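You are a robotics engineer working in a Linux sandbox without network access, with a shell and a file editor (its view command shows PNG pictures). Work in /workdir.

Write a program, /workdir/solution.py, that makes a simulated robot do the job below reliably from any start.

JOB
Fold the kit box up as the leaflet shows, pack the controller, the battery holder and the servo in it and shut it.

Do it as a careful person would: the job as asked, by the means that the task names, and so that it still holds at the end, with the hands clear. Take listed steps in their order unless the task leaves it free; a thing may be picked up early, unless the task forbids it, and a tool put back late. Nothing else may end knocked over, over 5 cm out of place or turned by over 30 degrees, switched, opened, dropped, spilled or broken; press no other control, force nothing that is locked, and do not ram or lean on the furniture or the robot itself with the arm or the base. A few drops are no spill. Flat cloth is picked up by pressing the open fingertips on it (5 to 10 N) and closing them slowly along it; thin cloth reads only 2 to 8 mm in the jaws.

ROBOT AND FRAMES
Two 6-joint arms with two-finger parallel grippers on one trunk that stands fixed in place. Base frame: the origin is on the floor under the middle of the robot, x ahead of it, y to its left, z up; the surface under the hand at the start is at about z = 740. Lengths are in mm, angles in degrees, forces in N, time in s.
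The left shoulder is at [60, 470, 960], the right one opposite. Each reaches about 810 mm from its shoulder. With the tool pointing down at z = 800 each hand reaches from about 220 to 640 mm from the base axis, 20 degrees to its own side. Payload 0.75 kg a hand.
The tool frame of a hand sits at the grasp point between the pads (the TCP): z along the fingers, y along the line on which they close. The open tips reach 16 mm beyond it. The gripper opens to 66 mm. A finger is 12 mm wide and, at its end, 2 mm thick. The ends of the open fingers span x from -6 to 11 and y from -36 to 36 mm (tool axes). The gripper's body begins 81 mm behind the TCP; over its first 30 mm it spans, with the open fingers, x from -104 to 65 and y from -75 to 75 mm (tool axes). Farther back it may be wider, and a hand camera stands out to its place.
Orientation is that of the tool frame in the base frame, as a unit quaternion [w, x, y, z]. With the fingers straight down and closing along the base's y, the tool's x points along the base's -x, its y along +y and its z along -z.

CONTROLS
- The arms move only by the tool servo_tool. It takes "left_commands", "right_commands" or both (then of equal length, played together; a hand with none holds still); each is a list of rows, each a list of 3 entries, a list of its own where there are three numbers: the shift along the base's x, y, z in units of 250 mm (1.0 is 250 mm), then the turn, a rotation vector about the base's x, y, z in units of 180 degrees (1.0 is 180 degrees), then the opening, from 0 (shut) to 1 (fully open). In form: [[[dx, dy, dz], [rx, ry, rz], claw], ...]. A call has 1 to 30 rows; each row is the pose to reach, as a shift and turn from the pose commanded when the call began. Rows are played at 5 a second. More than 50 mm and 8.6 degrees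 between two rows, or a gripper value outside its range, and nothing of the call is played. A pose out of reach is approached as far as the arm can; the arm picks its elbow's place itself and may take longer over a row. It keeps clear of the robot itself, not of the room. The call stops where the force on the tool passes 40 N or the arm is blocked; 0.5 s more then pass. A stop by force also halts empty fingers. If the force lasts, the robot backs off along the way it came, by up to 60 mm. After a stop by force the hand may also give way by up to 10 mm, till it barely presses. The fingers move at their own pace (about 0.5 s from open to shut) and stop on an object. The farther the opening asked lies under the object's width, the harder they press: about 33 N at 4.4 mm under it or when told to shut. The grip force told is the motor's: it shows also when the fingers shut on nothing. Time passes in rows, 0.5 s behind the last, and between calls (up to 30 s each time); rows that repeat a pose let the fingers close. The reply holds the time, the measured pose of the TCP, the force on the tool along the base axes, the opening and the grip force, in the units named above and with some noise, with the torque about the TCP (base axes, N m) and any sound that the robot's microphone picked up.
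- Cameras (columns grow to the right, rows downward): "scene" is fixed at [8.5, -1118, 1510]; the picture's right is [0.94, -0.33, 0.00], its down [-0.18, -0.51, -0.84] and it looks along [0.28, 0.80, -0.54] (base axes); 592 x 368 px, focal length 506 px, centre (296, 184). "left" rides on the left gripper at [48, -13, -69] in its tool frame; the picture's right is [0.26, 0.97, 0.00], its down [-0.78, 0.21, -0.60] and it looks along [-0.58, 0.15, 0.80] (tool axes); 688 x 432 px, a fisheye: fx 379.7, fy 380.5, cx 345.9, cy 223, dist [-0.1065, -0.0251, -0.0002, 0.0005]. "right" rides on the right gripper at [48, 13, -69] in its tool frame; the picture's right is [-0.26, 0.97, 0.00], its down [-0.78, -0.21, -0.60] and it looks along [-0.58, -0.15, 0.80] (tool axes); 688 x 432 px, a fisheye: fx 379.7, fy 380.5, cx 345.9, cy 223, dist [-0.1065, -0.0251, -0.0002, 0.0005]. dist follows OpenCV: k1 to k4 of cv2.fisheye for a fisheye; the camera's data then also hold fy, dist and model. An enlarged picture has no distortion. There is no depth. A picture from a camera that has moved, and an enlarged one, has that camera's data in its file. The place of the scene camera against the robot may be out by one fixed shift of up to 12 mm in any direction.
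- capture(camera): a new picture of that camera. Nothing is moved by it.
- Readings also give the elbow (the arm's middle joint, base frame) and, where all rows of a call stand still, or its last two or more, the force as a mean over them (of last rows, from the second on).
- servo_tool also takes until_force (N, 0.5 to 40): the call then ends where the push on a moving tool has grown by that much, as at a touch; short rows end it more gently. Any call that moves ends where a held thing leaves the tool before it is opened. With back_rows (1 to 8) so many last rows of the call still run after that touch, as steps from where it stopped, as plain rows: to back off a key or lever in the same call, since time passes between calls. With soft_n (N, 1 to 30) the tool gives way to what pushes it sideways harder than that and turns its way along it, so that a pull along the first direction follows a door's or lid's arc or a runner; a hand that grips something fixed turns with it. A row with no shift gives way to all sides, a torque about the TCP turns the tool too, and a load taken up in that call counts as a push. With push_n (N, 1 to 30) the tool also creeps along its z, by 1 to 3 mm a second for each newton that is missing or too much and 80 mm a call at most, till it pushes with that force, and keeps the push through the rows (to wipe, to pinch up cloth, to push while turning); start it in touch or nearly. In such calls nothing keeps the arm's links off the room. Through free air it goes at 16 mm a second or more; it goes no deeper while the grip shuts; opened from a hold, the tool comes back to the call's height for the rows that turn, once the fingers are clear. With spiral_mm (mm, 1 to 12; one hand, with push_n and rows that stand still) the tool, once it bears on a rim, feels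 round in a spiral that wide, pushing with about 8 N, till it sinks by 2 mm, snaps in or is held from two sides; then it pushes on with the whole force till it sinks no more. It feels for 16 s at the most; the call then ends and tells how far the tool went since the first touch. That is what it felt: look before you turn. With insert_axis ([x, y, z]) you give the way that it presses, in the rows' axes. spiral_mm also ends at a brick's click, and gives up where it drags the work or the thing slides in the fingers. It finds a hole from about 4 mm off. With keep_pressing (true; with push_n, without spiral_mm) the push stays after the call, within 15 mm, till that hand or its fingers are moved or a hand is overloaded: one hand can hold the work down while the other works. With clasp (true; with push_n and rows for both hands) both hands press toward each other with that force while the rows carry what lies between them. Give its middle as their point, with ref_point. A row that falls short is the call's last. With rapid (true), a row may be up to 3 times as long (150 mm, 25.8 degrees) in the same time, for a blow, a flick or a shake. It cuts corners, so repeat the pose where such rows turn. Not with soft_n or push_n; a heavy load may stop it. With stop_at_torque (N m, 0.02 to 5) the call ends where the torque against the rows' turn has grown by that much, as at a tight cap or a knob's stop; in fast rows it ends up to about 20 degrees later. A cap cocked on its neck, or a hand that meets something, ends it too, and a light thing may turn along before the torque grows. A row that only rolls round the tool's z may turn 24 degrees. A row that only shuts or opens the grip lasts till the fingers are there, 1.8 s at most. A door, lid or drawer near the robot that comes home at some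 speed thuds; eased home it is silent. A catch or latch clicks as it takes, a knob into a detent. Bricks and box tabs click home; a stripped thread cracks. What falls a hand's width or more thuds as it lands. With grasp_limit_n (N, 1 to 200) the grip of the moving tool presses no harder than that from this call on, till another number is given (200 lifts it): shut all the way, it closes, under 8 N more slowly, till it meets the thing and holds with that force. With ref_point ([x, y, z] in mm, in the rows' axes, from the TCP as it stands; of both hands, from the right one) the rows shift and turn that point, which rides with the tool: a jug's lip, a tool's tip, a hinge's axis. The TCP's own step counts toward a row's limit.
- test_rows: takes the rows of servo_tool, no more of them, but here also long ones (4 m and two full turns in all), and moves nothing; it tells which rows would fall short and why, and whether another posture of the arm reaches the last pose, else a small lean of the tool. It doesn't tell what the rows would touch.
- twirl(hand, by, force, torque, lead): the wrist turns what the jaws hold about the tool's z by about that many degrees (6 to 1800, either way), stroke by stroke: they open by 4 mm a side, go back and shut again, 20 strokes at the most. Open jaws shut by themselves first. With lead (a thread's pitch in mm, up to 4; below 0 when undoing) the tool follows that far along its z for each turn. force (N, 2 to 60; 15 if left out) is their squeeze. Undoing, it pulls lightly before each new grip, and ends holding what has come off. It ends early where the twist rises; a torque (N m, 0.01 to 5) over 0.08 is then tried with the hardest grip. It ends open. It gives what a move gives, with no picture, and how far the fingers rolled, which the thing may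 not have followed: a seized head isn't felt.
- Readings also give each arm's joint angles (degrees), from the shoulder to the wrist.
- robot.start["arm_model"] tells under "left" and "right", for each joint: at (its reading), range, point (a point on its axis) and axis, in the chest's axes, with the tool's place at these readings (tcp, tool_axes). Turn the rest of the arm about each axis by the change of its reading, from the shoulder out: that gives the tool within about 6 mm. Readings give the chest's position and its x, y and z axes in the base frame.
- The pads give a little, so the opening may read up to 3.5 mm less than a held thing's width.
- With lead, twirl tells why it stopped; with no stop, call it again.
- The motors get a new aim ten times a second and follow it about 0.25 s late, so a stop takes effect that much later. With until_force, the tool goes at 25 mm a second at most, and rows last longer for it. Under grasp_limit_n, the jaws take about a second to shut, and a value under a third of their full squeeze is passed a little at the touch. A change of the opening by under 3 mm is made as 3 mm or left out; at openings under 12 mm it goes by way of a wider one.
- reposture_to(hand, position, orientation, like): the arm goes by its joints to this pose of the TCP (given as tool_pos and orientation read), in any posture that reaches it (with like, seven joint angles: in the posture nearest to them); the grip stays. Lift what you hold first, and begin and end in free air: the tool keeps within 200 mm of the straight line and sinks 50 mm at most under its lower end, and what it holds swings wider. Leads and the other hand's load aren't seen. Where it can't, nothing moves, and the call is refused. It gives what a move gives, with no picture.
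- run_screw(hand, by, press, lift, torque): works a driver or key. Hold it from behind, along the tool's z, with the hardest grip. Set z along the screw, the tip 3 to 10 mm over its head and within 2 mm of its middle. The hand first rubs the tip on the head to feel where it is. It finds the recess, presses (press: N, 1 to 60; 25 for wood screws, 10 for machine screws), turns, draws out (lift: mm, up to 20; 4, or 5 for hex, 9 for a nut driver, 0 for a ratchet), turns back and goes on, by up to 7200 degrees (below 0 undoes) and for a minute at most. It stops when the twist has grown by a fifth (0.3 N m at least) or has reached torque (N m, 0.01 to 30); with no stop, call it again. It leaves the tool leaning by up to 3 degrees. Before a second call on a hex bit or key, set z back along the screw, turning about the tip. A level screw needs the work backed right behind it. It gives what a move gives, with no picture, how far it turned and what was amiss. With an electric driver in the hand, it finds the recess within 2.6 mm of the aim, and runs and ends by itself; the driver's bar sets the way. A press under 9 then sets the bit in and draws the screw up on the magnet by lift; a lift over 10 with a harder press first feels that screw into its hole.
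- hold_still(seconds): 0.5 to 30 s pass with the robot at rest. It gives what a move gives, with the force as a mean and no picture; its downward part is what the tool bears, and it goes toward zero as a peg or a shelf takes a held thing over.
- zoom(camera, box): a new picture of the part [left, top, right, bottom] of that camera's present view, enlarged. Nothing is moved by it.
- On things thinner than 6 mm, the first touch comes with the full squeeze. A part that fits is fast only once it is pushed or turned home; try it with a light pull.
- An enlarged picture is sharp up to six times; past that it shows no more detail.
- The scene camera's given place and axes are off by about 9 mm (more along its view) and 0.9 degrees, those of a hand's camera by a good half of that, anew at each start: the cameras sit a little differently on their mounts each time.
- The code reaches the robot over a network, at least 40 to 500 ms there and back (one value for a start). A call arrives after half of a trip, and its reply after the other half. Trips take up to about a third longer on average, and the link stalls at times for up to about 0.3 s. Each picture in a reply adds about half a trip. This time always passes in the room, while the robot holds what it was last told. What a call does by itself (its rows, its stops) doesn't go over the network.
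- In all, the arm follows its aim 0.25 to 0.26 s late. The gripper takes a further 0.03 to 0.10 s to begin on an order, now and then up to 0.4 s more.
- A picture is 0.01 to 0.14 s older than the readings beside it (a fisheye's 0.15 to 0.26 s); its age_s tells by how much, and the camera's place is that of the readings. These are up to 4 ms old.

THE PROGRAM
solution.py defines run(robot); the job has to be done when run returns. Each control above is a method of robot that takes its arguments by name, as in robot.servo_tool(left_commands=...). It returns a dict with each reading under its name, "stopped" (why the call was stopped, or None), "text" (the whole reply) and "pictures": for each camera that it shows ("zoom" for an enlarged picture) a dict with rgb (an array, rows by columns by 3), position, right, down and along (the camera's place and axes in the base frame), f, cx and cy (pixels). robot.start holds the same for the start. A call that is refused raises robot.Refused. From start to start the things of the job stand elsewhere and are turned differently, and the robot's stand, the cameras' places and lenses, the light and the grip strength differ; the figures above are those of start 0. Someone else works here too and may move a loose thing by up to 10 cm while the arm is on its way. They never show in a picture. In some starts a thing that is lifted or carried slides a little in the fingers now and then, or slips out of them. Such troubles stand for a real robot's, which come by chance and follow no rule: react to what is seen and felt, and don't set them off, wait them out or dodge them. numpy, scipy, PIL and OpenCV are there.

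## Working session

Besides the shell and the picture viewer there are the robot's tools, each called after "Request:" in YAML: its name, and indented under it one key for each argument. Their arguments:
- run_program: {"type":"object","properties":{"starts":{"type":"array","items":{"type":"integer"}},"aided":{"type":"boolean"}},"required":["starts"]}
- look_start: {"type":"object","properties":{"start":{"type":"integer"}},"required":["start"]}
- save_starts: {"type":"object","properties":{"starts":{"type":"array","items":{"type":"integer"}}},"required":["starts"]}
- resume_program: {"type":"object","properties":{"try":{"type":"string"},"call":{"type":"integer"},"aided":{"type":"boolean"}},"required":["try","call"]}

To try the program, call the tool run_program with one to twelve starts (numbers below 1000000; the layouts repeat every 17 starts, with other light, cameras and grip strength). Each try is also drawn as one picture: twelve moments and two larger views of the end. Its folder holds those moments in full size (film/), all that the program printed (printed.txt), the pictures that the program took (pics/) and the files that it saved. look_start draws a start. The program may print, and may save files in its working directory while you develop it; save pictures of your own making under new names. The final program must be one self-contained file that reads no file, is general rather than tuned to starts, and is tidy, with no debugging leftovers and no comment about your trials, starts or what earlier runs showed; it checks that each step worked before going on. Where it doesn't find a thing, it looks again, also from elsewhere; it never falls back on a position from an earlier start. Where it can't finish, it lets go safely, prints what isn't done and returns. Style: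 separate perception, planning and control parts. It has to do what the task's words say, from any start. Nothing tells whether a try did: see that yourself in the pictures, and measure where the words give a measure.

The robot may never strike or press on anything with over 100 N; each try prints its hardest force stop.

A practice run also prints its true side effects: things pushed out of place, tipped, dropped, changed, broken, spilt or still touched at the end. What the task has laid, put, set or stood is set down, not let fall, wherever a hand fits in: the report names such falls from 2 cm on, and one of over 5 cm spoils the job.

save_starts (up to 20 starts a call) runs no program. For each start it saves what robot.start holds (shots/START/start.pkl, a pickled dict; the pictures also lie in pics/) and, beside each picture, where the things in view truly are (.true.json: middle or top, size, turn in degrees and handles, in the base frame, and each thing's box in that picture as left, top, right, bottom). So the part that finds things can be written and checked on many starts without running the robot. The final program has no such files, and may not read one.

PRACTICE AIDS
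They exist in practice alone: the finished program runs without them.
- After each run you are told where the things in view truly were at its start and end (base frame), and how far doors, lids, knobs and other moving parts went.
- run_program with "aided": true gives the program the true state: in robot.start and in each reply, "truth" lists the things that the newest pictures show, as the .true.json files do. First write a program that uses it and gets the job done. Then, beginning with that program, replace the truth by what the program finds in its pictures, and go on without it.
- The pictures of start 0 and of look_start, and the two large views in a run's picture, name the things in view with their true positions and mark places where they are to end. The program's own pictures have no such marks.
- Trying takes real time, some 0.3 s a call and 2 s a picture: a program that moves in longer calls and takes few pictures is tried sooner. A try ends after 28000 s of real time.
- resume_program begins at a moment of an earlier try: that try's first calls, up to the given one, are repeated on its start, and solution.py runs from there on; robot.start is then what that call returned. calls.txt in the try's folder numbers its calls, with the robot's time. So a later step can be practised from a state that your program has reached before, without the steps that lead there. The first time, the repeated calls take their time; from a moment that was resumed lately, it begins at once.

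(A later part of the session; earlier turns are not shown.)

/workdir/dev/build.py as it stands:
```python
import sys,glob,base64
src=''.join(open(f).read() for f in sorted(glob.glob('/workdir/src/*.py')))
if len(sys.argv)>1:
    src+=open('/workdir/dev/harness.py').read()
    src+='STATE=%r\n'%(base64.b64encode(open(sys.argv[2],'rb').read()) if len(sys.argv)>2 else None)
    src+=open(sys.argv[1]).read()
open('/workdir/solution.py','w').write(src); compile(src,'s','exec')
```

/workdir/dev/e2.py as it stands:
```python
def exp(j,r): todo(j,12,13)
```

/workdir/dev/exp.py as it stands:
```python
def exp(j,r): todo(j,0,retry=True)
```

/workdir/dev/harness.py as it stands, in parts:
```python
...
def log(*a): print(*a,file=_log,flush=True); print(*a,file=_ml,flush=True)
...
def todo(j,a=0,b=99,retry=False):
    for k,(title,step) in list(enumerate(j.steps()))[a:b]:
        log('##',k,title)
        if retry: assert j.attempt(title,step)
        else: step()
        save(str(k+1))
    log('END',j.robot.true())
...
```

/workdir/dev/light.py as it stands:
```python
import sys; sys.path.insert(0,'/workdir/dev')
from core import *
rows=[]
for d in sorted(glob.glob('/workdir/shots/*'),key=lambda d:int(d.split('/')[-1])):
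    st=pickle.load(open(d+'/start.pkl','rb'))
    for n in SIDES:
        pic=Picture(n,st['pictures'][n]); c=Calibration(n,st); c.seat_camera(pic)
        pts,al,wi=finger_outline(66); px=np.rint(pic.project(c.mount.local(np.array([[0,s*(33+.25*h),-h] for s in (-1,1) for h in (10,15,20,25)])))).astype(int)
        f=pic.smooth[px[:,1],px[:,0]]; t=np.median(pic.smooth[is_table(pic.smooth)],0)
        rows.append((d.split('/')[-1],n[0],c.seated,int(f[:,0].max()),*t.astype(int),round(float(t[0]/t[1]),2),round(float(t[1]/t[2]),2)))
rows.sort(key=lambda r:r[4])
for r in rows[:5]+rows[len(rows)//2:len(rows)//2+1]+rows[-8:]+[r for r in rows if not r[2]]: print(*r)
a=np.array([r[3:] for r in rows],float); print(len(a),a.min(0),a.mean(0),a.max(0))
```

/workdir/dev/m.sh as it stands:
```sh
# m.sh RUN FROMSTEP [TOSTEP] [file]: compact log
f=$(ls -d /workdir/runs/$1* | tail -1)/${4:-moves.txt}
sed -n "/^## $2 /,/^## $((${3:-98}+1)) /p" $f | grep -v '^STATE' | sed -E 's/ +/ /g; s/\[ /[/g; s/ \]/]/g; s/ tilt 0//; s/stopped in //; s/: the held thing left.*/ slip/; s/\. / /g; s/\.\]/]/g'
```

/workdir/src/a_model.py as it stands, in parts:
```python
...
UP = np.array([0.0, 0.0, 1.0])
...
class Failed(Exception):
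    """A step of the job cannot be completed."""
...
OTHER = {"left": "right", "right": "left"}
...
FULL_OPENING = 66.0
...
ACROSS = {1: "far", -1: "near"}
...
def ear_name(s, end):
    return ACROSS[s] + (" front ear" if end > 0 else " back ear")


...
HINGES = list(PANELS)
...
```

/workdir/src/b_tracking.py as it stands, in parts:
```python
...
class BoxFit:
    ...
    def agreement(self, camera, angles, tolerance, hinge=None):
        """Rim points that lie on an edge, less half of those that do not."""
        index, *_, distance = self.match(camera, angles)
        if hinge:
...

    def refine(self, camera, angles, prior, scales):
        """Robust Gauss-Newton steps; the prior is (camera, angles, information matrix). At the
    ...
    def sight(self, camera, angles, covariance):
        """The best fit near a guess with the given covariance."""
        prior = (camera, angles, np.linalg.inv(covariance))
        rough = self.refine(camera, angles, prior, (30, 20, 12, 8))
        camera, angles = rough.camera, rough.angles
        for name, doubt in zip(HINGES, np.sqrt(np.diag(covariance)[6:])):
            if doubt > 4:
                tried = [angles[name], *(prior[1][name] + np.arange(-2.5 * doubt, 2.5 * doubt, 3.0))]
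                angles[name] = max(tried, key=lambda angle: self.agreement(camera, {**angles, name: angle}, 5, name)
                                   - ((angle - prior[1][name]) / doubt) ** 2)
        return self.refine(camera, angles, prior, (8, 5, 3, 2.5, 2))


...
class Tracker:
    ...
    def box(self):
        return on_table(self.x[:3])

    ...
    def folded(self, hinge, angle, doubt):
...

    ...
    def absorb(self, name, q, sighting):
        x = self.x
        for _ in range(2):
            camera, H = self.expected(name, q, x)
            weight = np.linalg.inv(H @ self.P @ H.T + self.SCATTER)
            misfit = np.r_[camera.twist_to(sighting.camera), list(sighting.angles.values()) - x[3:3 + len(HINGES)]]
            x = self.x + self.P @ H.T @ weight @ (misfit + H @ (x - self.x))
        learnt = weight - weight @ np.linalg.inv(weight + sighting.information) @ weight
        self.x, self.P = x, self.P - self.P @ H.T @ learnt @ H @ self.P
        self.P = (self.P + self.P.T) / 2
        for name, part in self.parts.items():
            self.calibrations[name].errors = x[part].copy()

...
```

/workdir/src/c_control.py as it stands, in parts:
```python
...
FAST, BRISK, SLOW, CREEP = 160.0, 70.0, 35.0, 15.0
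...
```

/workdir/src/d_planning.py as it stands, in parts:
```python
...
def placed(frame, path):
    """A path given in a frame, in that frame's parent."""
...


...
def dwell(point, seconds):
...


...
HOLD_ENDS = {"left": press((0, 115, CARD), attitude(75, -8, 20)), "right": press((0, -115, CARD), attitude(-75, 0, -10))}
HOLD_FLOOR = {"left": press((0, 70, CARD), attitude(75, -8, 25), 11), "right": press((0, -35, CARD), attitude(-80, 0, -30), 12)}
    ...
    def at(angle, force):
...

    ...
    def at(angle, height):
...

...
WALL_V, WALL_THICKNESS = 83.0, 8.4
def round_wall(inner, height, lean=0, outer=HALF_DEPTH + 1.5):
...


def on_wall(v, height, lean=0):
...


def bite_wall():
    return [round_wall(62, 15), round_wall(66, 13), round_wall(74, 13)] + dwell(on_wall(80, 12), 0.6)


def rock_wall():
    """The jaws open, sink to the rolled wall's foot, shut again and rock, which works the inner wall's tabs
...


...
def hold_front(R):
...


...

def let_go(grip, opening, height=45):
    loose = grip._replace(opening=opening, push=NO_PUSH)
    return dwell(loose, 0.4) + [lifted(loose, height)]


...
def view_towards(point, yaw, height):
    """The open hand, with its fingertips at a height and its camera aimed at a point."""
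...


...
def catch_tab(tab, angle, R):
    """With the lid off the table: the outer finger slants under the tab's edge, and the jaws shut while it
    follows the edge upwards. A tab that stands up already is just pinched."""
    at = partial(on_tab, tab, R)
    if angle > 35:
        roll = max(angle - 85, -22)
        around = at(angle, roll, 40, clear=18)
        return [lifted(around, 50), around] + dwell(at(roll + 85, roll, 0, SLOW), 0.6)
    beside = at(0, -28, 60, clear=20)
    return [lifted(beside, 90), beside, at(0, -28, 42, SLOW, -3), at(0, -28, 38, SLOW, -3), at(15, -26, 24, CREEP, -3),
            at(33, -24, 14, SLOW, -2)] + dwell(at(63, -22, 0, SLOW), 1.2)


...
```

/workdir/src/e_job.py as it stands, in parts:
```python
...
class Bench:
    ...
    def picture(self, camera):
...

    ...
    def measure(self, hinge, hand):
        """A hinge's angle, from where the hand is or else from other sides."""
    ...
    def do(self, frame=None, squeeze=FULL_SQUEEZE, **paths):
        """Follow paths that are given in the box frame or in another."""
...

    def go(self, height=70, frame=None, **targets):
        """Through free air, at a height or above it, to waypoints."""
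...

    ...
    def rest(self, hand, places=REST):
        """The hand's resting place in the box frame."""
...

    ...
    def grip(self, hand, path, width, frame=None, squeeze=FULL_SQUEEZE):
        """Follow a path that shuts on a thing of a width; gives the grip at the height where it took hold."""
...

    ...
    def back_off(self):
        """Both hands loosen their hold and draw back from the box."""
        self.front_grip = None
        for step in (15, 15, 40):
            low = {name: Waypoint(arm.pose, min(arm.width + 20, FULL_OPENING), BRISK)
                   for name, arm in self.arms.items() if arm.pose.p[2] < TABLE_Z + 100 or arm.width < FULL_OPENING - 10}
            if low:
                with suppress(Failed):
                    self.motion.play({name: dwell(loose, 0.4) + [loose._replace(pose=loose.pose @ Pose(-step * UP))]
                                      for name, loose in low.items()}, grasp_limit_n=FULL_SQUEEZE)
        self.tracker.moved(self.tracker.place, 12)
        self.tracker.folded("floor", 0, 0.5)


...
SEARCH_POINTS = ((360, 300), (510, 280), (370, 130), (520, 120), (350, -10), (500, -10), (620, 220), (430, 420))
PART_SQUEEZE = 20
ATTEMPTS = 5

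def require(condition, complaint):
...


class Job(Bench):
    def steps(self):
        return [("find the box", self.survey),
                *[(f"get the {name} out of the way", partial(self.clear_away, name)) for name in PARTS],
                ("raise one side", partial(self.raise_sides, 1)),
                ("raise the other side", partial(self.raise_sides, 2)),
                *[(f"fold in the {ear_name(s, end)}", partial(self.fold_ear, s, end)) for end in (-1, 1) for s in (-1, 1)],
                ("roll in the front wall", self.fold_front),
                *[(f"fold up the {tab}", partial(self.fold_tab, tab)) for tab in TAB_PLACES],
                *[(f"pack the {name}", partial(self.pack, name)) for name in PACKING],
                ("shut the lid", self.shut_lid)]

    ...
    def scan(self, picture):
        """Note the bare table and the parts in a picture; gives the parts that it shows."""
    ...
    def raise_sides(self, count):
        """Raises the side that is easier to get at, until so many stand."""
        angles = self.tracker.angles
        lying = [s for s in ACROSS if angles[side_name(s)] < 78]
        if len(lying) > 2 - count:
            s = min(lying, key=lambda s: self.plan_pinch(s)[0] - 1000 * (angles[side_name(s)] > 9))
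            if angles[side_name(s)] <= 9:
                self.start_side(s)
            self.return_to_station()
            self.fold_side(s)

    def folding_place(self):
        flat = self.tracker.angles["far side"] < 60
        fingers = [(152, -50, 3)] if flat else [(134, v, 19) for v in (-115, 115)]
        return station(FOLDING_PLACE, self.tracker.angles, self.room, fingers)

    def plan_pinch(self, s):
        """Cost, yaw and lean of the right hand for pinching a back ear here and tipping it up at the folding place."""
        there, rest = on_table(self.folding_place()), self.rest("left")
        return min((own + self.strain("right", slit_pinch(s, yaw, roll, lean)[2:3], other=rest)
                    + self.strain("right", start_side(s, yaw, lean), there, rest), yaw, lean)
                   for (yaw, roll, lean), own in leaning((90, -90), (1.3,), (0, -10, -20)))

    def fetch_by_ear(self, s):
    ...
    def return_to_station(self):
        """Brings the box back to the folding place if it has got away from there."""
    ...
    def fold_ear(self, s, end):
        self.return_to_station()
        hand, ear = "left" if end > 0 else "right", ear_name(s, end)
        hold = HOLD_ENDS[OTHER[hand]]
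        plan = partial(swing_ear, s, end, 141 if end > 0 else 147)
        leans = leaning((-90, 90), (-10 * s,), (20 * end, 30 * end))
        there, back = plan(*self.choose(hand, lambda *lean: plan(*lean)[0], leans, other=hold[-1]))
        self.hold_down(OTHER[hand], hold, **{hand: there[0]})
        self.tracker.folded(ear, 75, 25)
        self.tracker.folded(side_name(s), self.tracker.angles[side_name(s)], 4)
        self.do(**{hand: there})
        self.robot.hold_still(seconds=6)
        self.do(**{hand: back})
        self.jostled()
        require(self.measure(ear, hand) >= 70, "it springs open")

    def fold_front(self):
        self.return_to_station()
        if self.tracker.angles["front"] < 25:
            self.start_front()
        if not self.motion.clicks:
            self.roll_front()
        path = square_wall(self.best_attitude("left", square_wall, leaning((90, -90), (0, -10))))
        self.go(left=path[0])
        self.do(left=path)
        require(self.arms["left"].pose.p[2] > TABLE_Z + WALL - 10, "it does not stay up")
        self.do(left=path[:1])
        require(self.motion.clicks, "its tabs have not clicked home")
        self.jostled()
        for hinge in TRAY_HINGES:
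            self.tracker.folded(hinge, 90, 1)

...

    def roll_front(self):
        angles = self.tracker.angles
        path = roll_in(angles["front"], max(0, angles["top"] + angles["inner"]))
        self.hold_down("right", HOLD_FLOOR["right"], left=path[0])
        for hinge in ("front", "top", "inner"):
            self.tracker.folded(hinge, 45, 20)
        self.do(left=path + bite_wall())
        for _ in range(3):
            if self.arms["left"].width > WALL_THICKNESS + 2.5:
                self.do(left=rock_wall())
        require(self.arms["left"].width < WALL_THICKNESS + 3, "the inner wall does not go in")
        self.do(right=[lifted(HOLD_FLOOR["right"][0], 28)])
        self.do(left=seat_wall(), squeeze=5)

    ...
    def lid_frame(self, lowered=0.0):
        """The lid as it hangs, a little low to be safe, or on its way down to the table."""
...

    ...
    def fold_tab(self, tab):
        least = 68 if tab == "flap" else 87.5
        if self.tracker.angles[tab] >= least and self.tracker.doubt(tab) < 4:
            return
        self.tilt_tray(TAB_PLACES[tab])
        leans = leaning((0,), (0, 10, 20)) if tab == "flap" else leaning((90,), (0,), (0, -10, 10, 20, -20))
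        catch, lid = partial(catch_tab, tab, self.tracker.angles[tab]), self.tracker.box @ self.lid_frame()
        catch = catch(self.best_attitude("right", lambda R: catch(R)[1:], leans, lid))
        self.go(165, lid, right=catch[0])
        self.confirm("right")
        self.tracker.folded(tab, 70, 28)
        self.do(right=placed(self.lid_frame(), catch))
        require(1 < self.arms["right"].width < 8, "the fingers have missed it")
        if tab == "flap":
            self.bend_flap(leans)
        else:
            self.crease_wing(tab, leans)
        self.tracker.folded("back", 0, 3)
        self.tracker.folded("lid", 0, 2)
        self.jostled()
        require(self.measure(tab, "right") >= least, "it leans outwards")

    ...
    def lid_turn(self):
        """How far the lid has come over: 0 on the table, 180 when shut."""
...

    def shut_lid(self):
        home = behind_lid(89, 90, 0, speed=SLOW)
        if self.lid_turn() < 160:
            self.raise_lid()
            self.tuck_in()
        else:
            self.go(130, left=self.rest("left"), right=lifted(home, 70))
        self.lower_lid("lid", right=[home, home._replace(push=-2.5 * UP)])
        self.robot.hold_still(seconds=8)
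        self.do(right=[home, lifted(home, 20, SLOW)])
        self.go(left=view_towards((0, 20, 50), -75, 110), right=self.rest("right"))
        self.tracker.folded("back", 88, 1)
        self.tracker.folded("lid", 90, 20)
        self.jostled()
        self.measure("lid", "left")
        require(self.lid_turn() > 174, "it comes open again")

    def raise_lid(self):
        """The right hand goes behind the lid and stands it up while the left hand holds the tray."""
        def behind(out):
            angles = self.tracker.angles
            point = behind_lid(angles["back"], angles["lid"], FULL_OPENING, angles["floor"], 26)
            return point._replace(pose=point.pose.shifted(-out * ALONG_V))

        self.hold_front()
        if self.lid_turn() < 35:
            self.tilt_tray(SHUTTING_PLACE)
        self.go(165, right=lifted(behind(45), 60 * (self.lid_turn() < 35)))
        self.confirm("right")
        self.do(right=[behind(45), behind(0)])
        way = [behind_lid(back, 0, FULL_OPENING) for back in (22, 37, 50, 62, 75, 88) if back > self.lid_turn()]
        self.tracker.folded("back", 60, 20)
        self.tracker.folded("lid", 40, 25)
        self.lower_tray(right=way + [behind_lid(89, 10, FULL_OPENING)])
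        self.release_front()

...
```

```bash
cd /workdir && python3 - <<'E'
def edit(p,*pairs):
    s=open(p).read()
    for a,b in pairs:
        assert s.count(a)==1,(p,a,s.count(a)); s=s.replace(a,b)
    open(p,'w').write(s)
open('dev/ed.py','w').write('''def edit(p,*pairs):
    p='/workdir/src/'+p+'.py'; s=open(p).read()
    for a,b in pairs:
        assert s.count(a)==1,(p,a,s.count(a)); s=s.replace(a,b)
    open(p,'w').write(s)
''')
edit('src/d_planning.py',
("at(33, -24, 14, SLOW, -2)] + dwell(at(63, -22, 0, SLOW), 1.2)","at(33, -24, 14, SLOW, -2)] + dwell(at(63, -22, 0, SLOW), 0.4)"),
('''def bite_wall():
    return [round_wall(62, 15), round_wall(66, 13), round_wall(74, 13)] + dwell(on_wall(80, 12), 0.6)''',
'''def bite_wall(height):
    return [round_wall(62, height + 2), round_wall(66, height), round_wall(74, height)] + dwell(on_wall(80, height - 1), 0.6)'''),
('''def let_go(grip''','''def grip_anew(grip):
    return dwell(grip._replace(opening=13), 0.4) + dwell(grip, 0.6)


def let_go(grip'''))
edit('src/e_job.py',
('''        self.do(left=path + bite_wall())
        for _ in range(3):
            if self.arms["left"].width > WALL_THICKNESS + 2.5:
                self.do(left=rock_wall())
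''','''        self.do(left=path)
        if not work(bite_wall(15)):
            work(bite_wall(25))
        for _ in range(3):
            if self.arms["left"].width > WALL_THICKNESS + 2.5:
                work(rock_wall())
'''),
('''    def roll_front(self):
''','''    def roll_front(self):
        """Rolls the inner wall over the ears and squeezes it home. The joints' friction counts as force and
        may cut a stroke short; the jaws' width tells whether more are needed."""
        def work(stroke):
            with suppress(Stopped):
                self.do(left=stroke, right=HOLD_FLOOR["right"][-1:])
                return True
            return False

'''),
('''        """Both hands loosen their hold and draw back from the box."""''','''        """Both hands loosen their hold and draw back from the box. Fingers that are shut on nothing stay shut."""'''),
("min(arm.width + 20, FULL_OPENING), BRISK)","min(arm.width + 20, FULL_OPENING) * (arm.width > 1), BRISK)"),
('''        self.return_to_station()
        hand, ear = "left" if end > 0 else "right", ear_name(s, end)
        hold = HOLD_ENDS[OTHER[hand]]
''','''        self.return_to_station()
        self.swing_in(s, end, HOLD_ENDS["right" if end > 0 else "left"])

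    def check_back_ear(self, s):
        """The back wall cannot come up under an ear that has been pushed outwards."""
        ear = ear_name(s, -1)
        self.tracker.folded(ear, self.tracker.angles[ear], 8)
        if self.measure(ear, "right") < LEAST_EAR[-1]:
            hold = [self.hold_front()._replace(push=-10 * UP)]
            self.do(left=hold)
            self.swing_in(s, -1, hold)

    def swing_in(self, s, end, hold):
        hand, ear = "left" if end > 0 else "right", ear_name(s, end)
'''),
('require(self.measure(ear, hand) >= 70,','require(self.measure(ear, hand) >= LEAST_EAR[end],'),
("PART_SQUEEZE = 20\n","LEAST_EAR = {1: 78, -1: 84}\nPART_SQUEEZE = 20\n"),
('''                ("roll in the front wall", self.fold_front),
''','''                ("roll in the front wall", self.fold_front),
                ("see that the back ears are still in", self.check_back_ears),
'''),
('''        require(1 < self.arms["right"].width < 8, "the fingers have missed it")
''','''        for _ in range(2):
            if self.arms["right"].width > 4.5:
                self.do(right=placed(self.lid_frame(), grip_anew(catch[-1])))
        require(1 < self.arms["right"].width < 8, "the fingers have missed it")
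'''),
('''        self.measure("lid", "left")
        require(self.lid_turn() > 174, "it comes open again")''','''        self.measure("lid", "left")
        require(self.lid_turn() > 174, "it comes open again")'''),
('''        self.go(left=view_towards((0, 20, 50), -75, 110), right=self.rest("right"))
''','''        self.go(left=view_towards((0, 20, 50), -75, 110), right=self.rest("right"))
        require(not self.scan(self.picture("left")), "the parts still show")
'''))
edit('src/e_job.py',('''    def check_back_ear(self, s):
        """The back wall cannot come up under an ear that has been pushed outwards."""
        ear = ear_name(s, -1)
        self.tracker.folded(ear, self.tracker.angles[ear], 8)
        if self.measure(ear, "right") < LEAST_EAR[-1]:
            hold = [self.hold_front()._replace(push=-10 * UP)]
            self.do(left=hold)
            self.swing_in(s, -1, hold)
''','''    def check_back_ears(self):
        """The back wall cannot come up under an ear that has been pushed outwards."""
        for s in ACROSS:
            ear = ear_name(s, -1)
            self.tracker.folded(ear, self.tracker.angles[ear], 8)
            if self.measure(ear, "right") < LEAST_EAR[-1]:
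                hold = [self.hold_front()._replace(push=-10 * UP)]
                self.do(left=hold)
                self.swing_in(s, -1, hold)
'''))
edit('src/b_tracking.py',('''        """The best fit near a guess with the given covariance."""
        prior = (camera, angles, np.linalg.inv(covariance))
        rough = self.refine(camera, angles, prior, (30, 20, 12, 8))
        camera, angles = rough.camera, rough.angles
        for name, doubt in zip(HINGES, np.sqrt(np.diag(covariance)[6:])):
            if doubt > 4:
                tried = [angles[name], *(prior[1][name] + np.arange(-2.5 * doubt, 2.5 * doubt, 3.0))]
                angles[name] = max(tried, key=lambda angle: self.agreement(camera, {**angles, name: angle}, 5, name)
                                   - ((angle - prior[1][name]) / doubt) ** 2)
        return self.refine(camera, angles, prior, (8, 5, 3, 2.5, 2))
''','''        """The best fit near a guess with the given covariance. Doubtful hinges are tried at all likely
        angles, very doubtful ones that ride on each other in pairs."""
        prior, doubt = (camera, angles, np.linalg.inv(covariance)), dict(zip(HINGES, np.sqrt(np.diag(covariance)[6:])))
        camera, angles, *_ = self.refine(camera, angles, prior, (30, 20, 12, 8))
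        groups = [pair for pair in (("front", "inner"), ("back", "lid")) if min(map(doubt.get, pair)) > 12]
        for group in groups + [(name,) for name in HINGES if doubt[name] > 4]:
            spans = [prior[1][name] + np.arange(-2.5 * doubt[name], 2.5 * doubt[name], 3.0 * len(group)) for name in group]
            tried = [angles] + [{**angles, **dict(zip(group, values))} for values in product(*spans)]
            angles = max(tried, key=lambda guess: self.agreement(camera, guess, 5 * len(group), group[0])
                         - sum(((guess[name] - prior[1][name]) / doubt[name]) ** 2 for name in group))
        return self.refine(camera, angles, prior, (8, 5, 3, 2.5, 2))
'''))
edit('src/e_job.py',('''        self.tracker.folded("back", 60, 20)
        self.tracker.folded("lid", 40, 25)
''','''        for hinge in ("back", "lid"):
            self.tracker.folded(hinge, 45, 20)
'''))
E
echo 'def exp(j,r): todo(j,13,14)' > dev/e2.py; python3 dev/build.py dev/e2.py runs/074_start32/state_12.pkl; grep STATE runs/074_start32/log.txt | sed -n 12p; grep STATE runs/074_start26/log.txt | sed -n '10,11p;17p'; grep STATE runs/074_start31/log.txt | sed -n '17p'
```

```text
STATE 12 call 113 t 302.9
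STATE 10 call 74 t 169.6
STATE 11 call 135 t 303.5
STATE 17 call 194 t 436.6
STATE 17 call 160 t 395.4
```

Request:
resume_program:
  try: "074_start32"
  call: 113
  aided: true

```text
start 32: the program ran to its end; ended at 327 s after 8 calls; force stops 0; side effects: kit box front is still touched; kit box inner is still touched; picture: runs/076_start32/film.png
truly, at the start (base frame, mm): kit box middle [326.0, -215.0, 741.0], turned -152.0 degrees; controller middle [482.0, 69.0, 750.0], turned -122.0 degrees; kit box inside top [327.0, -217.0, 743.0], turned -152.0 degrees; battery holder middle [319.0, 242.0, 750.0], turned -173.0 degrees; servo middle [372.0, 62.0, 750.0], turned -17.0 degrees; kit box left side middle [429.0, -160.0, 741.0], turned to 0.0 degrees (shut 90.0, open 0.0); kit box left front ear middle [376.0, -61.0, 741.0], turned to -0.0 degrees (shut 90.0, open 0.0); kit box front wall middle [273.0, -116.0, 741.0], turned to -0.0 degrees (shut 90.0, open 0.0); kit box left back ear middle [482.0, -259.0, 741.0], turned to 0.0 degrees (shut 90.0, open 0.0); kit box back wall middle [379.0, -314.0, 741.0], turned to -0.0 degrees (shut 90.0, open 0.0); kit box wall top middle [259.0, -91.0, 741.0], turned to -0.0 degrees (shut 90.0, open 0.0); kit box inner wall middle [246.0, -66.0, 741.0], turned to -0.0 degrees (shut 90.0, open 0.0); kit box right side middle [223.0, -271.0, 741.0], turned to 0.0 degrees (shut 90.0, open 0.0); kit box right front ear middle [170.0, -171.0, 741.0], turned to -0.0 degrees (shut 90.0, open 0.0); kit box right back ear middle [275.0, -369.0, 741.0], turned to 0.0 degrees (shut 90.0, open 0.0); kit box left lid wing middle [525.0, -361.0, 741.0], turned to 0.0 degrees (shut 90.0, open 0.0)
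truly, at the end (base frame, mm): kit box middle [394.0, -48.0, 741.0], turned 179.0 degrees; controller middle [516.0, 284.0, 750.0], turned -122.0 degrees; kit box inside top [394.0, -50.0, 743.0], turned 179.0 degrees; battery holder middle [319.0, 242.0, 750.0], turned -173.0 degrees; servo middle [414.0, 273.0, 750.0], turned 28.0 degrees; kit box wall top middle [396.0, 35.0, 792.0], turned to 90.2 degrees (shut 90.0, open 0.0); kit box inner wall middle [396.0, 32.0, 767.0], turned to 90.4 degrees (shut 90.0, open 0.0); kit box front wall middle [396.0, 38.0, 767.0], turned to 90.1 degrees (shut 90.0, open 0.0); kit box right front ear middle [334.0, 36.0, 767.0], turned to 89.7 degrees (shut 90.0, open 0.0); kit box left front ear middle [458.0, 34.0, 767.0], turned to 89.7 degrees (shut 90.0, open 0.0); kit box right lid wing middle [305.0, -269.0, 763.0], turned to 92.7 degrees (shut 90.0, open 0.0); kit box lid middle [391.0, -267.0, 743.0], turned to -0.8 degrees (shut 90.0, open 0.0); kit box right side middle [303.0, -47.0, 767.0], turned to 90.1 degrees (shut 90.0, open 0.0); kit box left side middle [486.0, -50.0, 767.0], turned to 90.2 degrees (shut 90.0, open 0.0); kit box lid flap middle [390.0, -370.0, 744.0], turned to 0.4 degrees (shut 90.0, open 0.0); kit box right back ear middle [330.0, -131.0, 767.0], turned to 88.7 degrees (shut 90.0, open 0.0)
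truly, parts that move: kit box left side turns from 90 (shut) to 0 (open) degrees: 0 at the start, 0 to 158.4 on the way, 90.2 at the end; kit box left front ear turns from 90 (shut) to 0 (open) degrees: -0 at the start, -70.4 to 149.4 on the way, 89.7 at the end; kit box front wall turns from 90 (shut) to 0 (open) degrees: -0 at the start, -0.1 to 90.5 on the way, 90.1 at the end; kit box left back ear turns from 90 (shut) to 0 (open) degrees: 0 at the start, -65.8 to 156.3 on the way, 90.9 at the end; kit box back wall turns from 90 (shut) to 0 (open) degrees: -0 at the start, -0.8 to 29.9 on the way, -0 at the end; kit box wall top turns from 90 (shut) to 0 (open) degrees: -0 at the start, -0 to 97.8 on the way, 90.2 at the end; kit box inner wall turns from 90 (shut) to 0 (open) degrees: -0 at the start, -0 to 101.3 on the way, 90.4 at the end; kit box right side turns from 90 (shut) to 0 (open) degrees: 0 at the start, 0 to 154.6 on the way, 90.1 at the end
```

```bash
cd /workdir && sh dev/m.sh 075 13 | cut -c1-150 | tail -n +6
```

```text
ls: cannot access '/workdir/runs/075*': No such file or directory
sed: can't read /moves.txt: No such file or directory
```

```bash
cd /workdir && sh dev/m.sh 076 13 | cut -c1-150 | tail -n +7; echo 'def exp(j,r): todo(j,11,12)' > dev/e2.py; python3 dev/build.py dev/e2.py runs/074_start26/state_11.pkl
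```

```text
 118 t314 r [-96 -220 107] e [-0.2 0.2 -0.2] F [1 3 -9] w2.1 29N
 120 t326 l [-1 83 27] e [-0.7 0.5 -1.2] F [-4 5 15] w8.4 29N
 120 t326 r [-63 -238 86] e [-1 -0.6 -1.5] F [-2 -2 -11] w65.8 0N
[121] look r ok 141 0.89 [400.4 -46.4 -1.7] T394,-48,-1 back=2 nw=93/93
END box [394, -48, 741] -1 front=90 top=90 inner=90 fs=90 ffe=90 ns=90 nfe=90 nbe=89 nw=93
```

Request:
resume_program:
  try: "074_start26"
  call: 135
  aided: true

```text
start 26: the program ran to its end; ended at 352 s after 23 calls; force stops 2, the hardest at 40 N; side effects: kit box front is still touched; kit box inner is still touched; picture: runs/077_start26/film.png
truly, at the start (base frame, mm): kit box middle [403.0, -67.0, 741.0], turned 149.0 degrees; controller middle [574.0, 138.0, 750.0], turned -57.0 degrees; kit box inside top [402.0, -69.0, 743.0], turned 149.0 degrees; battery holder middle [306.0, 254.0, 750.0], turned 123.0 degrees; servo middle [540.0, 282.0, 750.0], turned 123.0 degrees; kit box back wall middle [345.0, -164.0, 741.0], turned to -0.0 degrees (shut 90.0, open 0.0); kit box right back ear middle [245.0, -103.0, 741.0], turned to 0.0 degrees (shut 90.0, open 0.0); kit box right side middle [302.0, -7.0, 741.0], turned to 0.0 degrees (shut 90.0, open 0.0); kit box left back ear middle [446.0, -223.0, 741.0], turned to 0.0 degrees (shut 90.0, open 0.0); kit box left side middle [503.0, -127.0, 741.0], turned to 0.0 degrees (shut 90.0, open 0.0); kit box lid middle [290.0, -255.0, 741.0], turned to -0.0 degrees (shut 90.0, open 0.0); kit box front wall middle [460.0, 29.0, 741.0], turned to -0.0 degrees (shut 90.0, open 0.0); kit box right lid wing middle [197.0, -204.0, 741.0], turned to 0.0 degrees (shut 90.0, open 0.0); kit box right front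 ear middle [360.0, 89.0, 741.0], turned to -0.0 degrees (shut 90.0, open 0.0); kit box wall top middle [475.0, 54.0, 741.0], turned to -0.0 degrees (shut 90.0, open 0.0); kit box left lid wing middle [380.0, -313.0, 741.0], turned to 0.0 degrees (shut 90.0, open 0.0)
truly, at the end (base frame, mm): kit box middle [399.0, -49.0, 742.0], turned 172.0 degrees; controller middle [450.0, 268.0, 750.0], turned -102.0 degrees; kit box inside top [399.0, -51.0, 743.0], turned 172.0 degrees; battery holder middle [306.0, 254.0, 750.0], turned 123.0 degrees; servo middle [540.0, 282.0, 750.0], turned 123.0 degrees; kit box wall top middle [412.0, 33.0, 793.0], turned to 85.4 degrees (shut 90.0, open 0.0); kit box inner wall middle [411.0, 30.0, 768.0], turned to 95.1 degrees (shut 90.0, open 0.0); kit box front wall middle [412.0, 37.0, 767.0], turned to 89.5 degrees (shut 90.0, open 0.0); kit box right front ear middle [350.0, 42.0, 767.0], turned to 89.6 degrees (shut 90.0, open 0.0); kit box right back ear middle [325.0, -122.0, 767.0], turned to 90.8 degrees (shut 90.0, open 0.0); kit box back wall middle [383.0, -160.0, 744.0], turned to 6.0 degrees (shut 90.0, open 0.0); kit box right side middle [309.0, -36.0, 767.0], turned to 89.3 degrees (shut 90.0, open 0.0); kit box left back ear middle [449.0, -140.0, 767.0], turned to 92.1 degrees (shut 90.0, open 0.0); kit box left side middle [490.0, -63.0, 767.0], turned to 91.0 degrees (shut 90.0, open 0.0); kit box lid middle [368.0, -266.0, 753.0], turned to -1.8 degrees (shut 90.0, open 0.0); kit box right lid wing middle [261.0, -253.0, 753.0], turned to 0.1 degrees (shut 90.0, open 0.0)
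truly, parts that move: kit box back wall turns from 90 (shut) to 0 (open) degrees: -0 at the start, -0.6 to 30.1 on the way, 6 at the end; kit box right back ear turns from 90 (shut) to 0 (open) degrees: 0 at the start, -39.5 to 154.5 on the way, 90.8 at the end; kit box right side turns from 90 (shut) to 0 (open) degrees: 0 at the start, 0 to 149.6 on the way, 89.3 at the end; kit box left back ear turns from 90 (shut) to 0 (open) degrees: 0 at the start, -66.5 to 156 on the way, 92.1 at the end; kit box left side turns from 90 (shut) to 0 (open) degrees: 0 at the start, -0.3 to 158.4 on the way, 91 at the end; kit box lid turns from 90 (shut) to 0 (open) degrees: -0 at the start, -2.2 to 1 on the way, -1.8 at the end; kit box front wall turns from 90 (shut) to 0 (open) degrees: -0 at the start, -0.1 to 91.9 on the way, 89.5 at the end; kit box right lid wing turns from 90 (shut) to 0 (open) degrees: 0 at the start, 0 to 0.1 on the way, 0.1 at the end
```

```bash
cd /workdir && sh dev/m.sh 077 11 | cut -c1-150; cat > dev/e2.py <<'E'
def exp(j,r):
    old=Job.lower_lid; n=[0]
    def bad(s,what,**p):
        old(s,what,**p); n[0]+=1
        if n[0]==2: raise Failed('injected')
    Job.lower_lid=bad
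    todo(j,18,19,retry=True)
E
python3 dev/build.py dev/e2.py runs/074_start31/state_17.pkl
```

```text
## 11 see that the back ears are still in
[136] look r ok 51 0.82 [390.7 -58.4 -8.3] T400,-58,-8 top=90/85 inner=90/94 fbe=90?/80 nbe=90/73
 137 t307 r~ [59 -164 122] e [-1.4 1.1 -0.5] F [2 3 -8] w65.8 0N
[138] look r ok 137 0.94 [392 -57.5 -8.2] T400,-58,-8 top=90/85 inner=90/94 fbe=79/80
 139 t310 l~ [-1 84 65] e [-0.9 0.5 -3.7] F [5 -5 4] w65.8 0N
[140] look l ok 62 0.78 [391.8 -57.4 -8.1] T400,-58,-8 top=90/85 inner=90/94
 141 t313 l [1 82 28] e [0.6 -1.3 1] F [-3 4 6] w8.6 23N
 142 t314 l [0 82 28] e [0.2 -0.9 0] F [14 -14 1] w8.6 24N
 143 t316 r~ [106 -123 58] e [-0.4 -1.9 -1.3] F [1 1 6] w45.8 0N
 144 t320 r [67 -24 21] e [-0.8 -1.8 -0.6] F [-10 -12 4] w45.8 0N
 146 t328 r [47 -73 78] e [0.9 0.3 -1.4] F [0 0 -8] w65.8 0N
[147] look r ok 60 0.76 [393.3 -55.3 -8] T398,-55,-8 top=90/85 inner=90/95 fs=90/91 fbe=75?/92 nbe=90/74
 148 t331 r~ [61 -172 124] e [-0.2 1.4 1] F [-12 -9 0] w65.8 0N
[149] look r ok 120 0.89 [392.5 -55.1 -8] T398,-55,-8 top=90/85 inner=90/95 fbe=92/92
[150] look r ok 120 0.89 [392.2 -55.1 -8] T398,-55,-8 top=90/85 inner=90/95 nbe=90?
 151 t334 r~ [-59 -166 123] e [0.9 -0.8 -1.3] F [9 12 -3] w65.8 0N
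[152] look r ok 141 0.85 [391.6 -54.8 -8] T398,-55,-8 top=90/85 inner=90/95 nbe=73/74
 153 t335 l [-1 81 28] e [-1.2 -1.7 -0.2] F [13 -17 5] w8.6 23N
 154 t339 r~ [-108 -122 59] e [-1.3 -1 0.1] F [2 0 5] w46.2 0N
 155 t344 r [-55 -31 24] e [12.6 -8.9 2.5] F [-4 -26 10] w46.2 0N
 157 t352 r [-46 -73 79] e [0.5 0.6 -0.5] F [-1 0 -9] w66.0 0N
[158] look r ok 149 0.89 [390.6 -51 -8.1] T399,-49,-8 top=90/85 inner=90/95 ns=90/89 nbe=90/91
END box [399, -49, 742] -8 front=90 top=85 inner=95 back=6 lid=-2 fs=91 ffe=90 fbe=92 ns=89 nfe=90 nbe=91
```

Request:
resume_program:
  try: "074_start31"
  call: 160
  aided: true

```text
start 31: the program ran to its end; ended at 478 s after 44 calls; force stops 0; side effects: none; picture: runs/078_start31/film.png
truly, at the start (base frame, mm): kit box middle [388.0, -5.0, 741.0], turned 162.0 degrees; controller middle [630.0, 164.0, 750.0], turned 20.0 degrees; kit box inside top [388.0, -7.0, 743.0], turned 162.0 degrees; battery holder middle [434.0, 233.0, 750.0], turned -120.0 degrees; servo middle [321.0, 323.0, 750.0], turned 115.0 degrees; kit box right side middle [277.0, 31.0, 741.0], turned to 0.0 degrees (shut 90.0, open 0.0); kit box right back ear middle [243.0, -76.0, 741.0], turned to 0.0 degrees (shut 90.0, open 0.0); kit box back wall middle [354.0, -112.0, 741.0], turned to -0.0 degrees (shut 90.0, open 0.0); kit box inner wall middle [440.0, 157.0, 741.0], turned to -0.0 degrees (shut 90.0, open 0.0); kit box right front ear middle [311.0, 138.0, 741.0], turned to -0.0 degrees (shut 90.0, open 0.0); kit box right lid wing middle [219.0, -184.0, 741.0], turned to 0.0 degrees (shut 90.0, open 0.0); kit box wall top middle [431.0, 130.0, 741.0], turned to -0.0 degrees (shut 90.0, open 0.0); kit box front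 wall middle [422.0, 102.0, 741.0], turned to -0.0 degrees (shut 90.0, open 0.0); kit box lid middle [321.0, -214.0, 741.0], turned to 0.0 degrees (shut 90.0, open 0.0); kit box left side middle [500.0, -41.0, 741.0], turned to 0.0 degrees (shut 90.0, open 0.0); kit box left back ear middle [466.0, -147.0, 741.0], turned to 0.0 degrees (shut 90.0, open 0.0)
truly, at the end (base frame, mm): kit box wall top middle [388.0, 55.0, 793.0], turned to 89.4 degrees (shut 90.0, open 0.0); kit box lid flap middle [387.0, 46.0, 771.0], turned to 87.1 degrees (shut 90.0, open 0.0); kit box inner wall middle [387.0, 51.0, 767.0], turned to 89.8 degrees (shut 90.0, open 0.0); kit box front wall middle [388.0, 58.0, 767.0], turned to 89.4 degrees (shut 90.0, open 0.0); kit box lid middle [376.0, -35.0, 792.0], turned to 92.6 degrees (shut 90.0, open 0.0); kit box right lid wing middle [291.0, -21.0, 772.0], turned to 91.6 degrees (shut 90.0, open 0.0); kit box right side middle [286.0, -16.0, 767.0], turned to 90.1 degrees (shut 90.0, open 0.0); kit box left lid wing middle [462.0, -43.0, 772.0], turned to 92.3 degrees (shut 90.0, open 0.0); kit box left side middle [467.0, -40.0, 767.0], turned to 90.2 degrees (shut 90.0, open 0.0); kit box back wall middle [365.0, -115.0, 767.0], turned to 87.5 degrees (shut 90.0, open 0.0); leaflet middle [700.0, -183.0, 873.0], turned -81.0 degrees
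truly, parts that move: kit box right side turns from 90 (shut) to 0 (open) degrees: 0 at the start, -0.2 to 154.8 on the way, 90.1 at the end; kit box right back ear turns from 90 (shut) to 0 (open) degrees: 0 at the start, -58.6 to 154 on the way, 90 at the end; kit box back wall turns from 90 (shut) to 0 (open) degrees: -0 at the start, -0.5 to 87.5 on the way, 87.5 at the end; kit box inner wall turns from 90 (shut) to 0 (open) degrees: -0 at the start, -0 to 104.1 on the way, 89.8 at the end; kit box right front ear turns from 90 (shut) to 0 (open) degrees: -0 at the start, -58.6 to 150.5 on the way, 89.6 at the end; kit box right lid wing turns from 90 (shut) to 0 (open) degrees: 0 at the start, 0 to 113.2 on the way, 91.6 at the end; kit box wall top turns from 90 (shut) to 0 (open) degrees: -0 at the start, -0 to 97.5 on the way, 89.4 at the end; kit box front wall turns from 90 (shut) to 0 (open) degrees: -0 at the start, -0 to 90.5 on the way, 89.4 at the end
Could not shut the lid: injected.
```

```bash
cd /workdir && sh dev/m.sh 078 18 | cut -c1-150 | tail -n +17
```

```text
 174 t422 l [1 101 82] e [1.5 -1.3 0.3] F [13 -9 -8] w0.0 25N
 175 t424 r [0 37 104] e [0.3 -0.8 0] F [-7 -15 4] w0.0 26N
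 176 t425 l [2 111 92] e [0.7 0.1 -1.2] F [13 -8 -7] w0.0 25N
 176 t425 r [-1 30 114] e [0.5 1.1 -2.2] F [9 15 -6] w0.0 26N
 177 t426 l [2 120 104] e [0.6 -1.4 1] F [13 -8 -7] w0.0 25N
 177 t426 r [-4 20 125] e [-0.4 -1.3 -1.5] F [9 17 -6] w0.0 26N
 178 t428 l [3 145 133] e [0.7 -1.1 -0.4] F [13 -8 -6] w0.0 25N
 178 t428 r [-10 -3 157] e [-0.7 -1 -1] F [8 13 -5] w0.0 26N
 179 t432 l~ [-32 137 172] e [-1.8 -0.6 2.4] F [2 -4 5] w65.6 0N
 179 t432 r~ [25 -260 170] e [-0.6 0.2 -0.3] F [2 2 7] w65.6 0N
[180] look l ok 88 0.78 [376.8 -25.8 -7.1] T377,-29,-8 back=40?/44 lid=37?/30
[181] look r FAIL 13 0.18 [376.8 -25.8 -7.1] T377,-29,-8 back=40?/44 lid=37?/30
[182] look l ok 87 0.80 [376.8 -25.7 -7.1] T377,-29,-8 back=41?/44 lid=36?/30
 182 t432 l~ [-31 134 172] e [-2 -0.6 2.2] F [2 -4 5] w65.6 0N
 183 t437 l~ [1 84 70] e [0.5 1.2 1.4] F [3 -2 6] w65.6 0N
[184] look l ok 48 0.87 [377.5 -25.9 -7.1] T377,-29,-8 back=41? lid=36?/30
 185 t440 l [2 83 25] e [2.2 0.3 -1.7] F [-1 0 7] w8.4 34N
 186 t442 r~ [-1 -201 180] e [-1.5 -0.1 0.1] F [11 7 -1] w65.6 0N
[187] look r FAIL 21 0.28 [377.5 -25.9 -7.1] T377,-28,-8 back=41? lid=36?/30
 188 t444 r [-2 -157 182] e [-1.9 -0.7 2.2] F [-9 -10 0] w65.8 0N
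 189 t446 l [2 83 25] e [2.3 0.1 -0.1] F [2 -2 18] w8.4 33N
 189 t446 r [0 -42 205] e [-0.1 -1.3 -1.9] F [-9 -14 -3] w65.8 0N
 190 t448 l [-1 83 65] e [-0.8 0.1 -2.2] F [-3 4 -8] w30.4 0N
 191 t450 l~ [0 73 63] e [-0 0.6 -1.1] F [12 -9 -6] w0.0 24N
 192 t452 l [0 72 51] e [-0.1 0 1.5] F [-6 3 13] w0.0 23N
 193 t454 r [1 21 135] e [0.7 0.4 0.3] F [3 4 7] w0.0 26N
 194 t455 l [0 101 82] e [0.1 -0.6 0] F [12 -9 -8] w0.0 23N
 195 t457 r [2 38 104] e [1.7 0.4 -0] F [-7 -15 4] w0.0 26N
 196 t459 l [0 71 76] e [-0.1 1.6 -0.9] F [-13 12 5] w0.0 23N
 197 t460 l [1 72 62] e [1.1 1.1 0.3] F [5 -2 4] w0.0 23N
 197 t460 r [2 45 83] e [1.5 0.7 1.1] F [-7 -15 6] w0.0 26N
 198 t462 l [1 135 120] e [0.8 -0.2 -1.8] F [13 -8 -6] w66.0 0N
 199 t464 r [0 47 56] e [0.3 -0.2 -1.8] F [-5 -11 5] w0.0 26N
 201 t474 r [-2 48 77] e [-2.1 0.3 -1.1] F [-2 -1 -11] w0.0 26N
 202 t478 l~ [-14 75 110] e [0.6 0.2 -0.1] F [-12 16 -2] w66.0 0N
 202 t478 r~ [27 -283 134] e [-0.6 -0.2 0.8] F [13 8 -4] w66.0 0N
[204] look l ok 147 0.83 [376.4 -26.4 -7] T377,-28,-8 lid=91/93 flap=74/87
END box [377, -28, 741] -8 front=89 top=89 inner=90 lid=93 flap=87 fs=90 ffe=90 fw=92 ns=90 nfe=90 nw=92
```

```bash
cd /workdir && python3 dev/build.py dev/exp.py
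cat > dev/sum.py <<'E'
# sum.py RUNPREFIX: one line per run
import sys,glob,re
for d in sorted(glob.glob(f'/workdir/runs/{sys.argv[1]}*')):
    L=open(d+'/log.txt').read().split('\n'); step=None; ev=[]
    for l in L:
        if l.startswith('##'): step=l.split()[1]
        if '!!' in l and 'click' not in l and 'left the tool' not in l: ev.append(f"s{step}:{l.split()[1]} {' '.join(l.split()[2:])[:60]}")
    print(d.split('/')[-1],L[-2][:150],ev)
E
```

```text
(no output)
```

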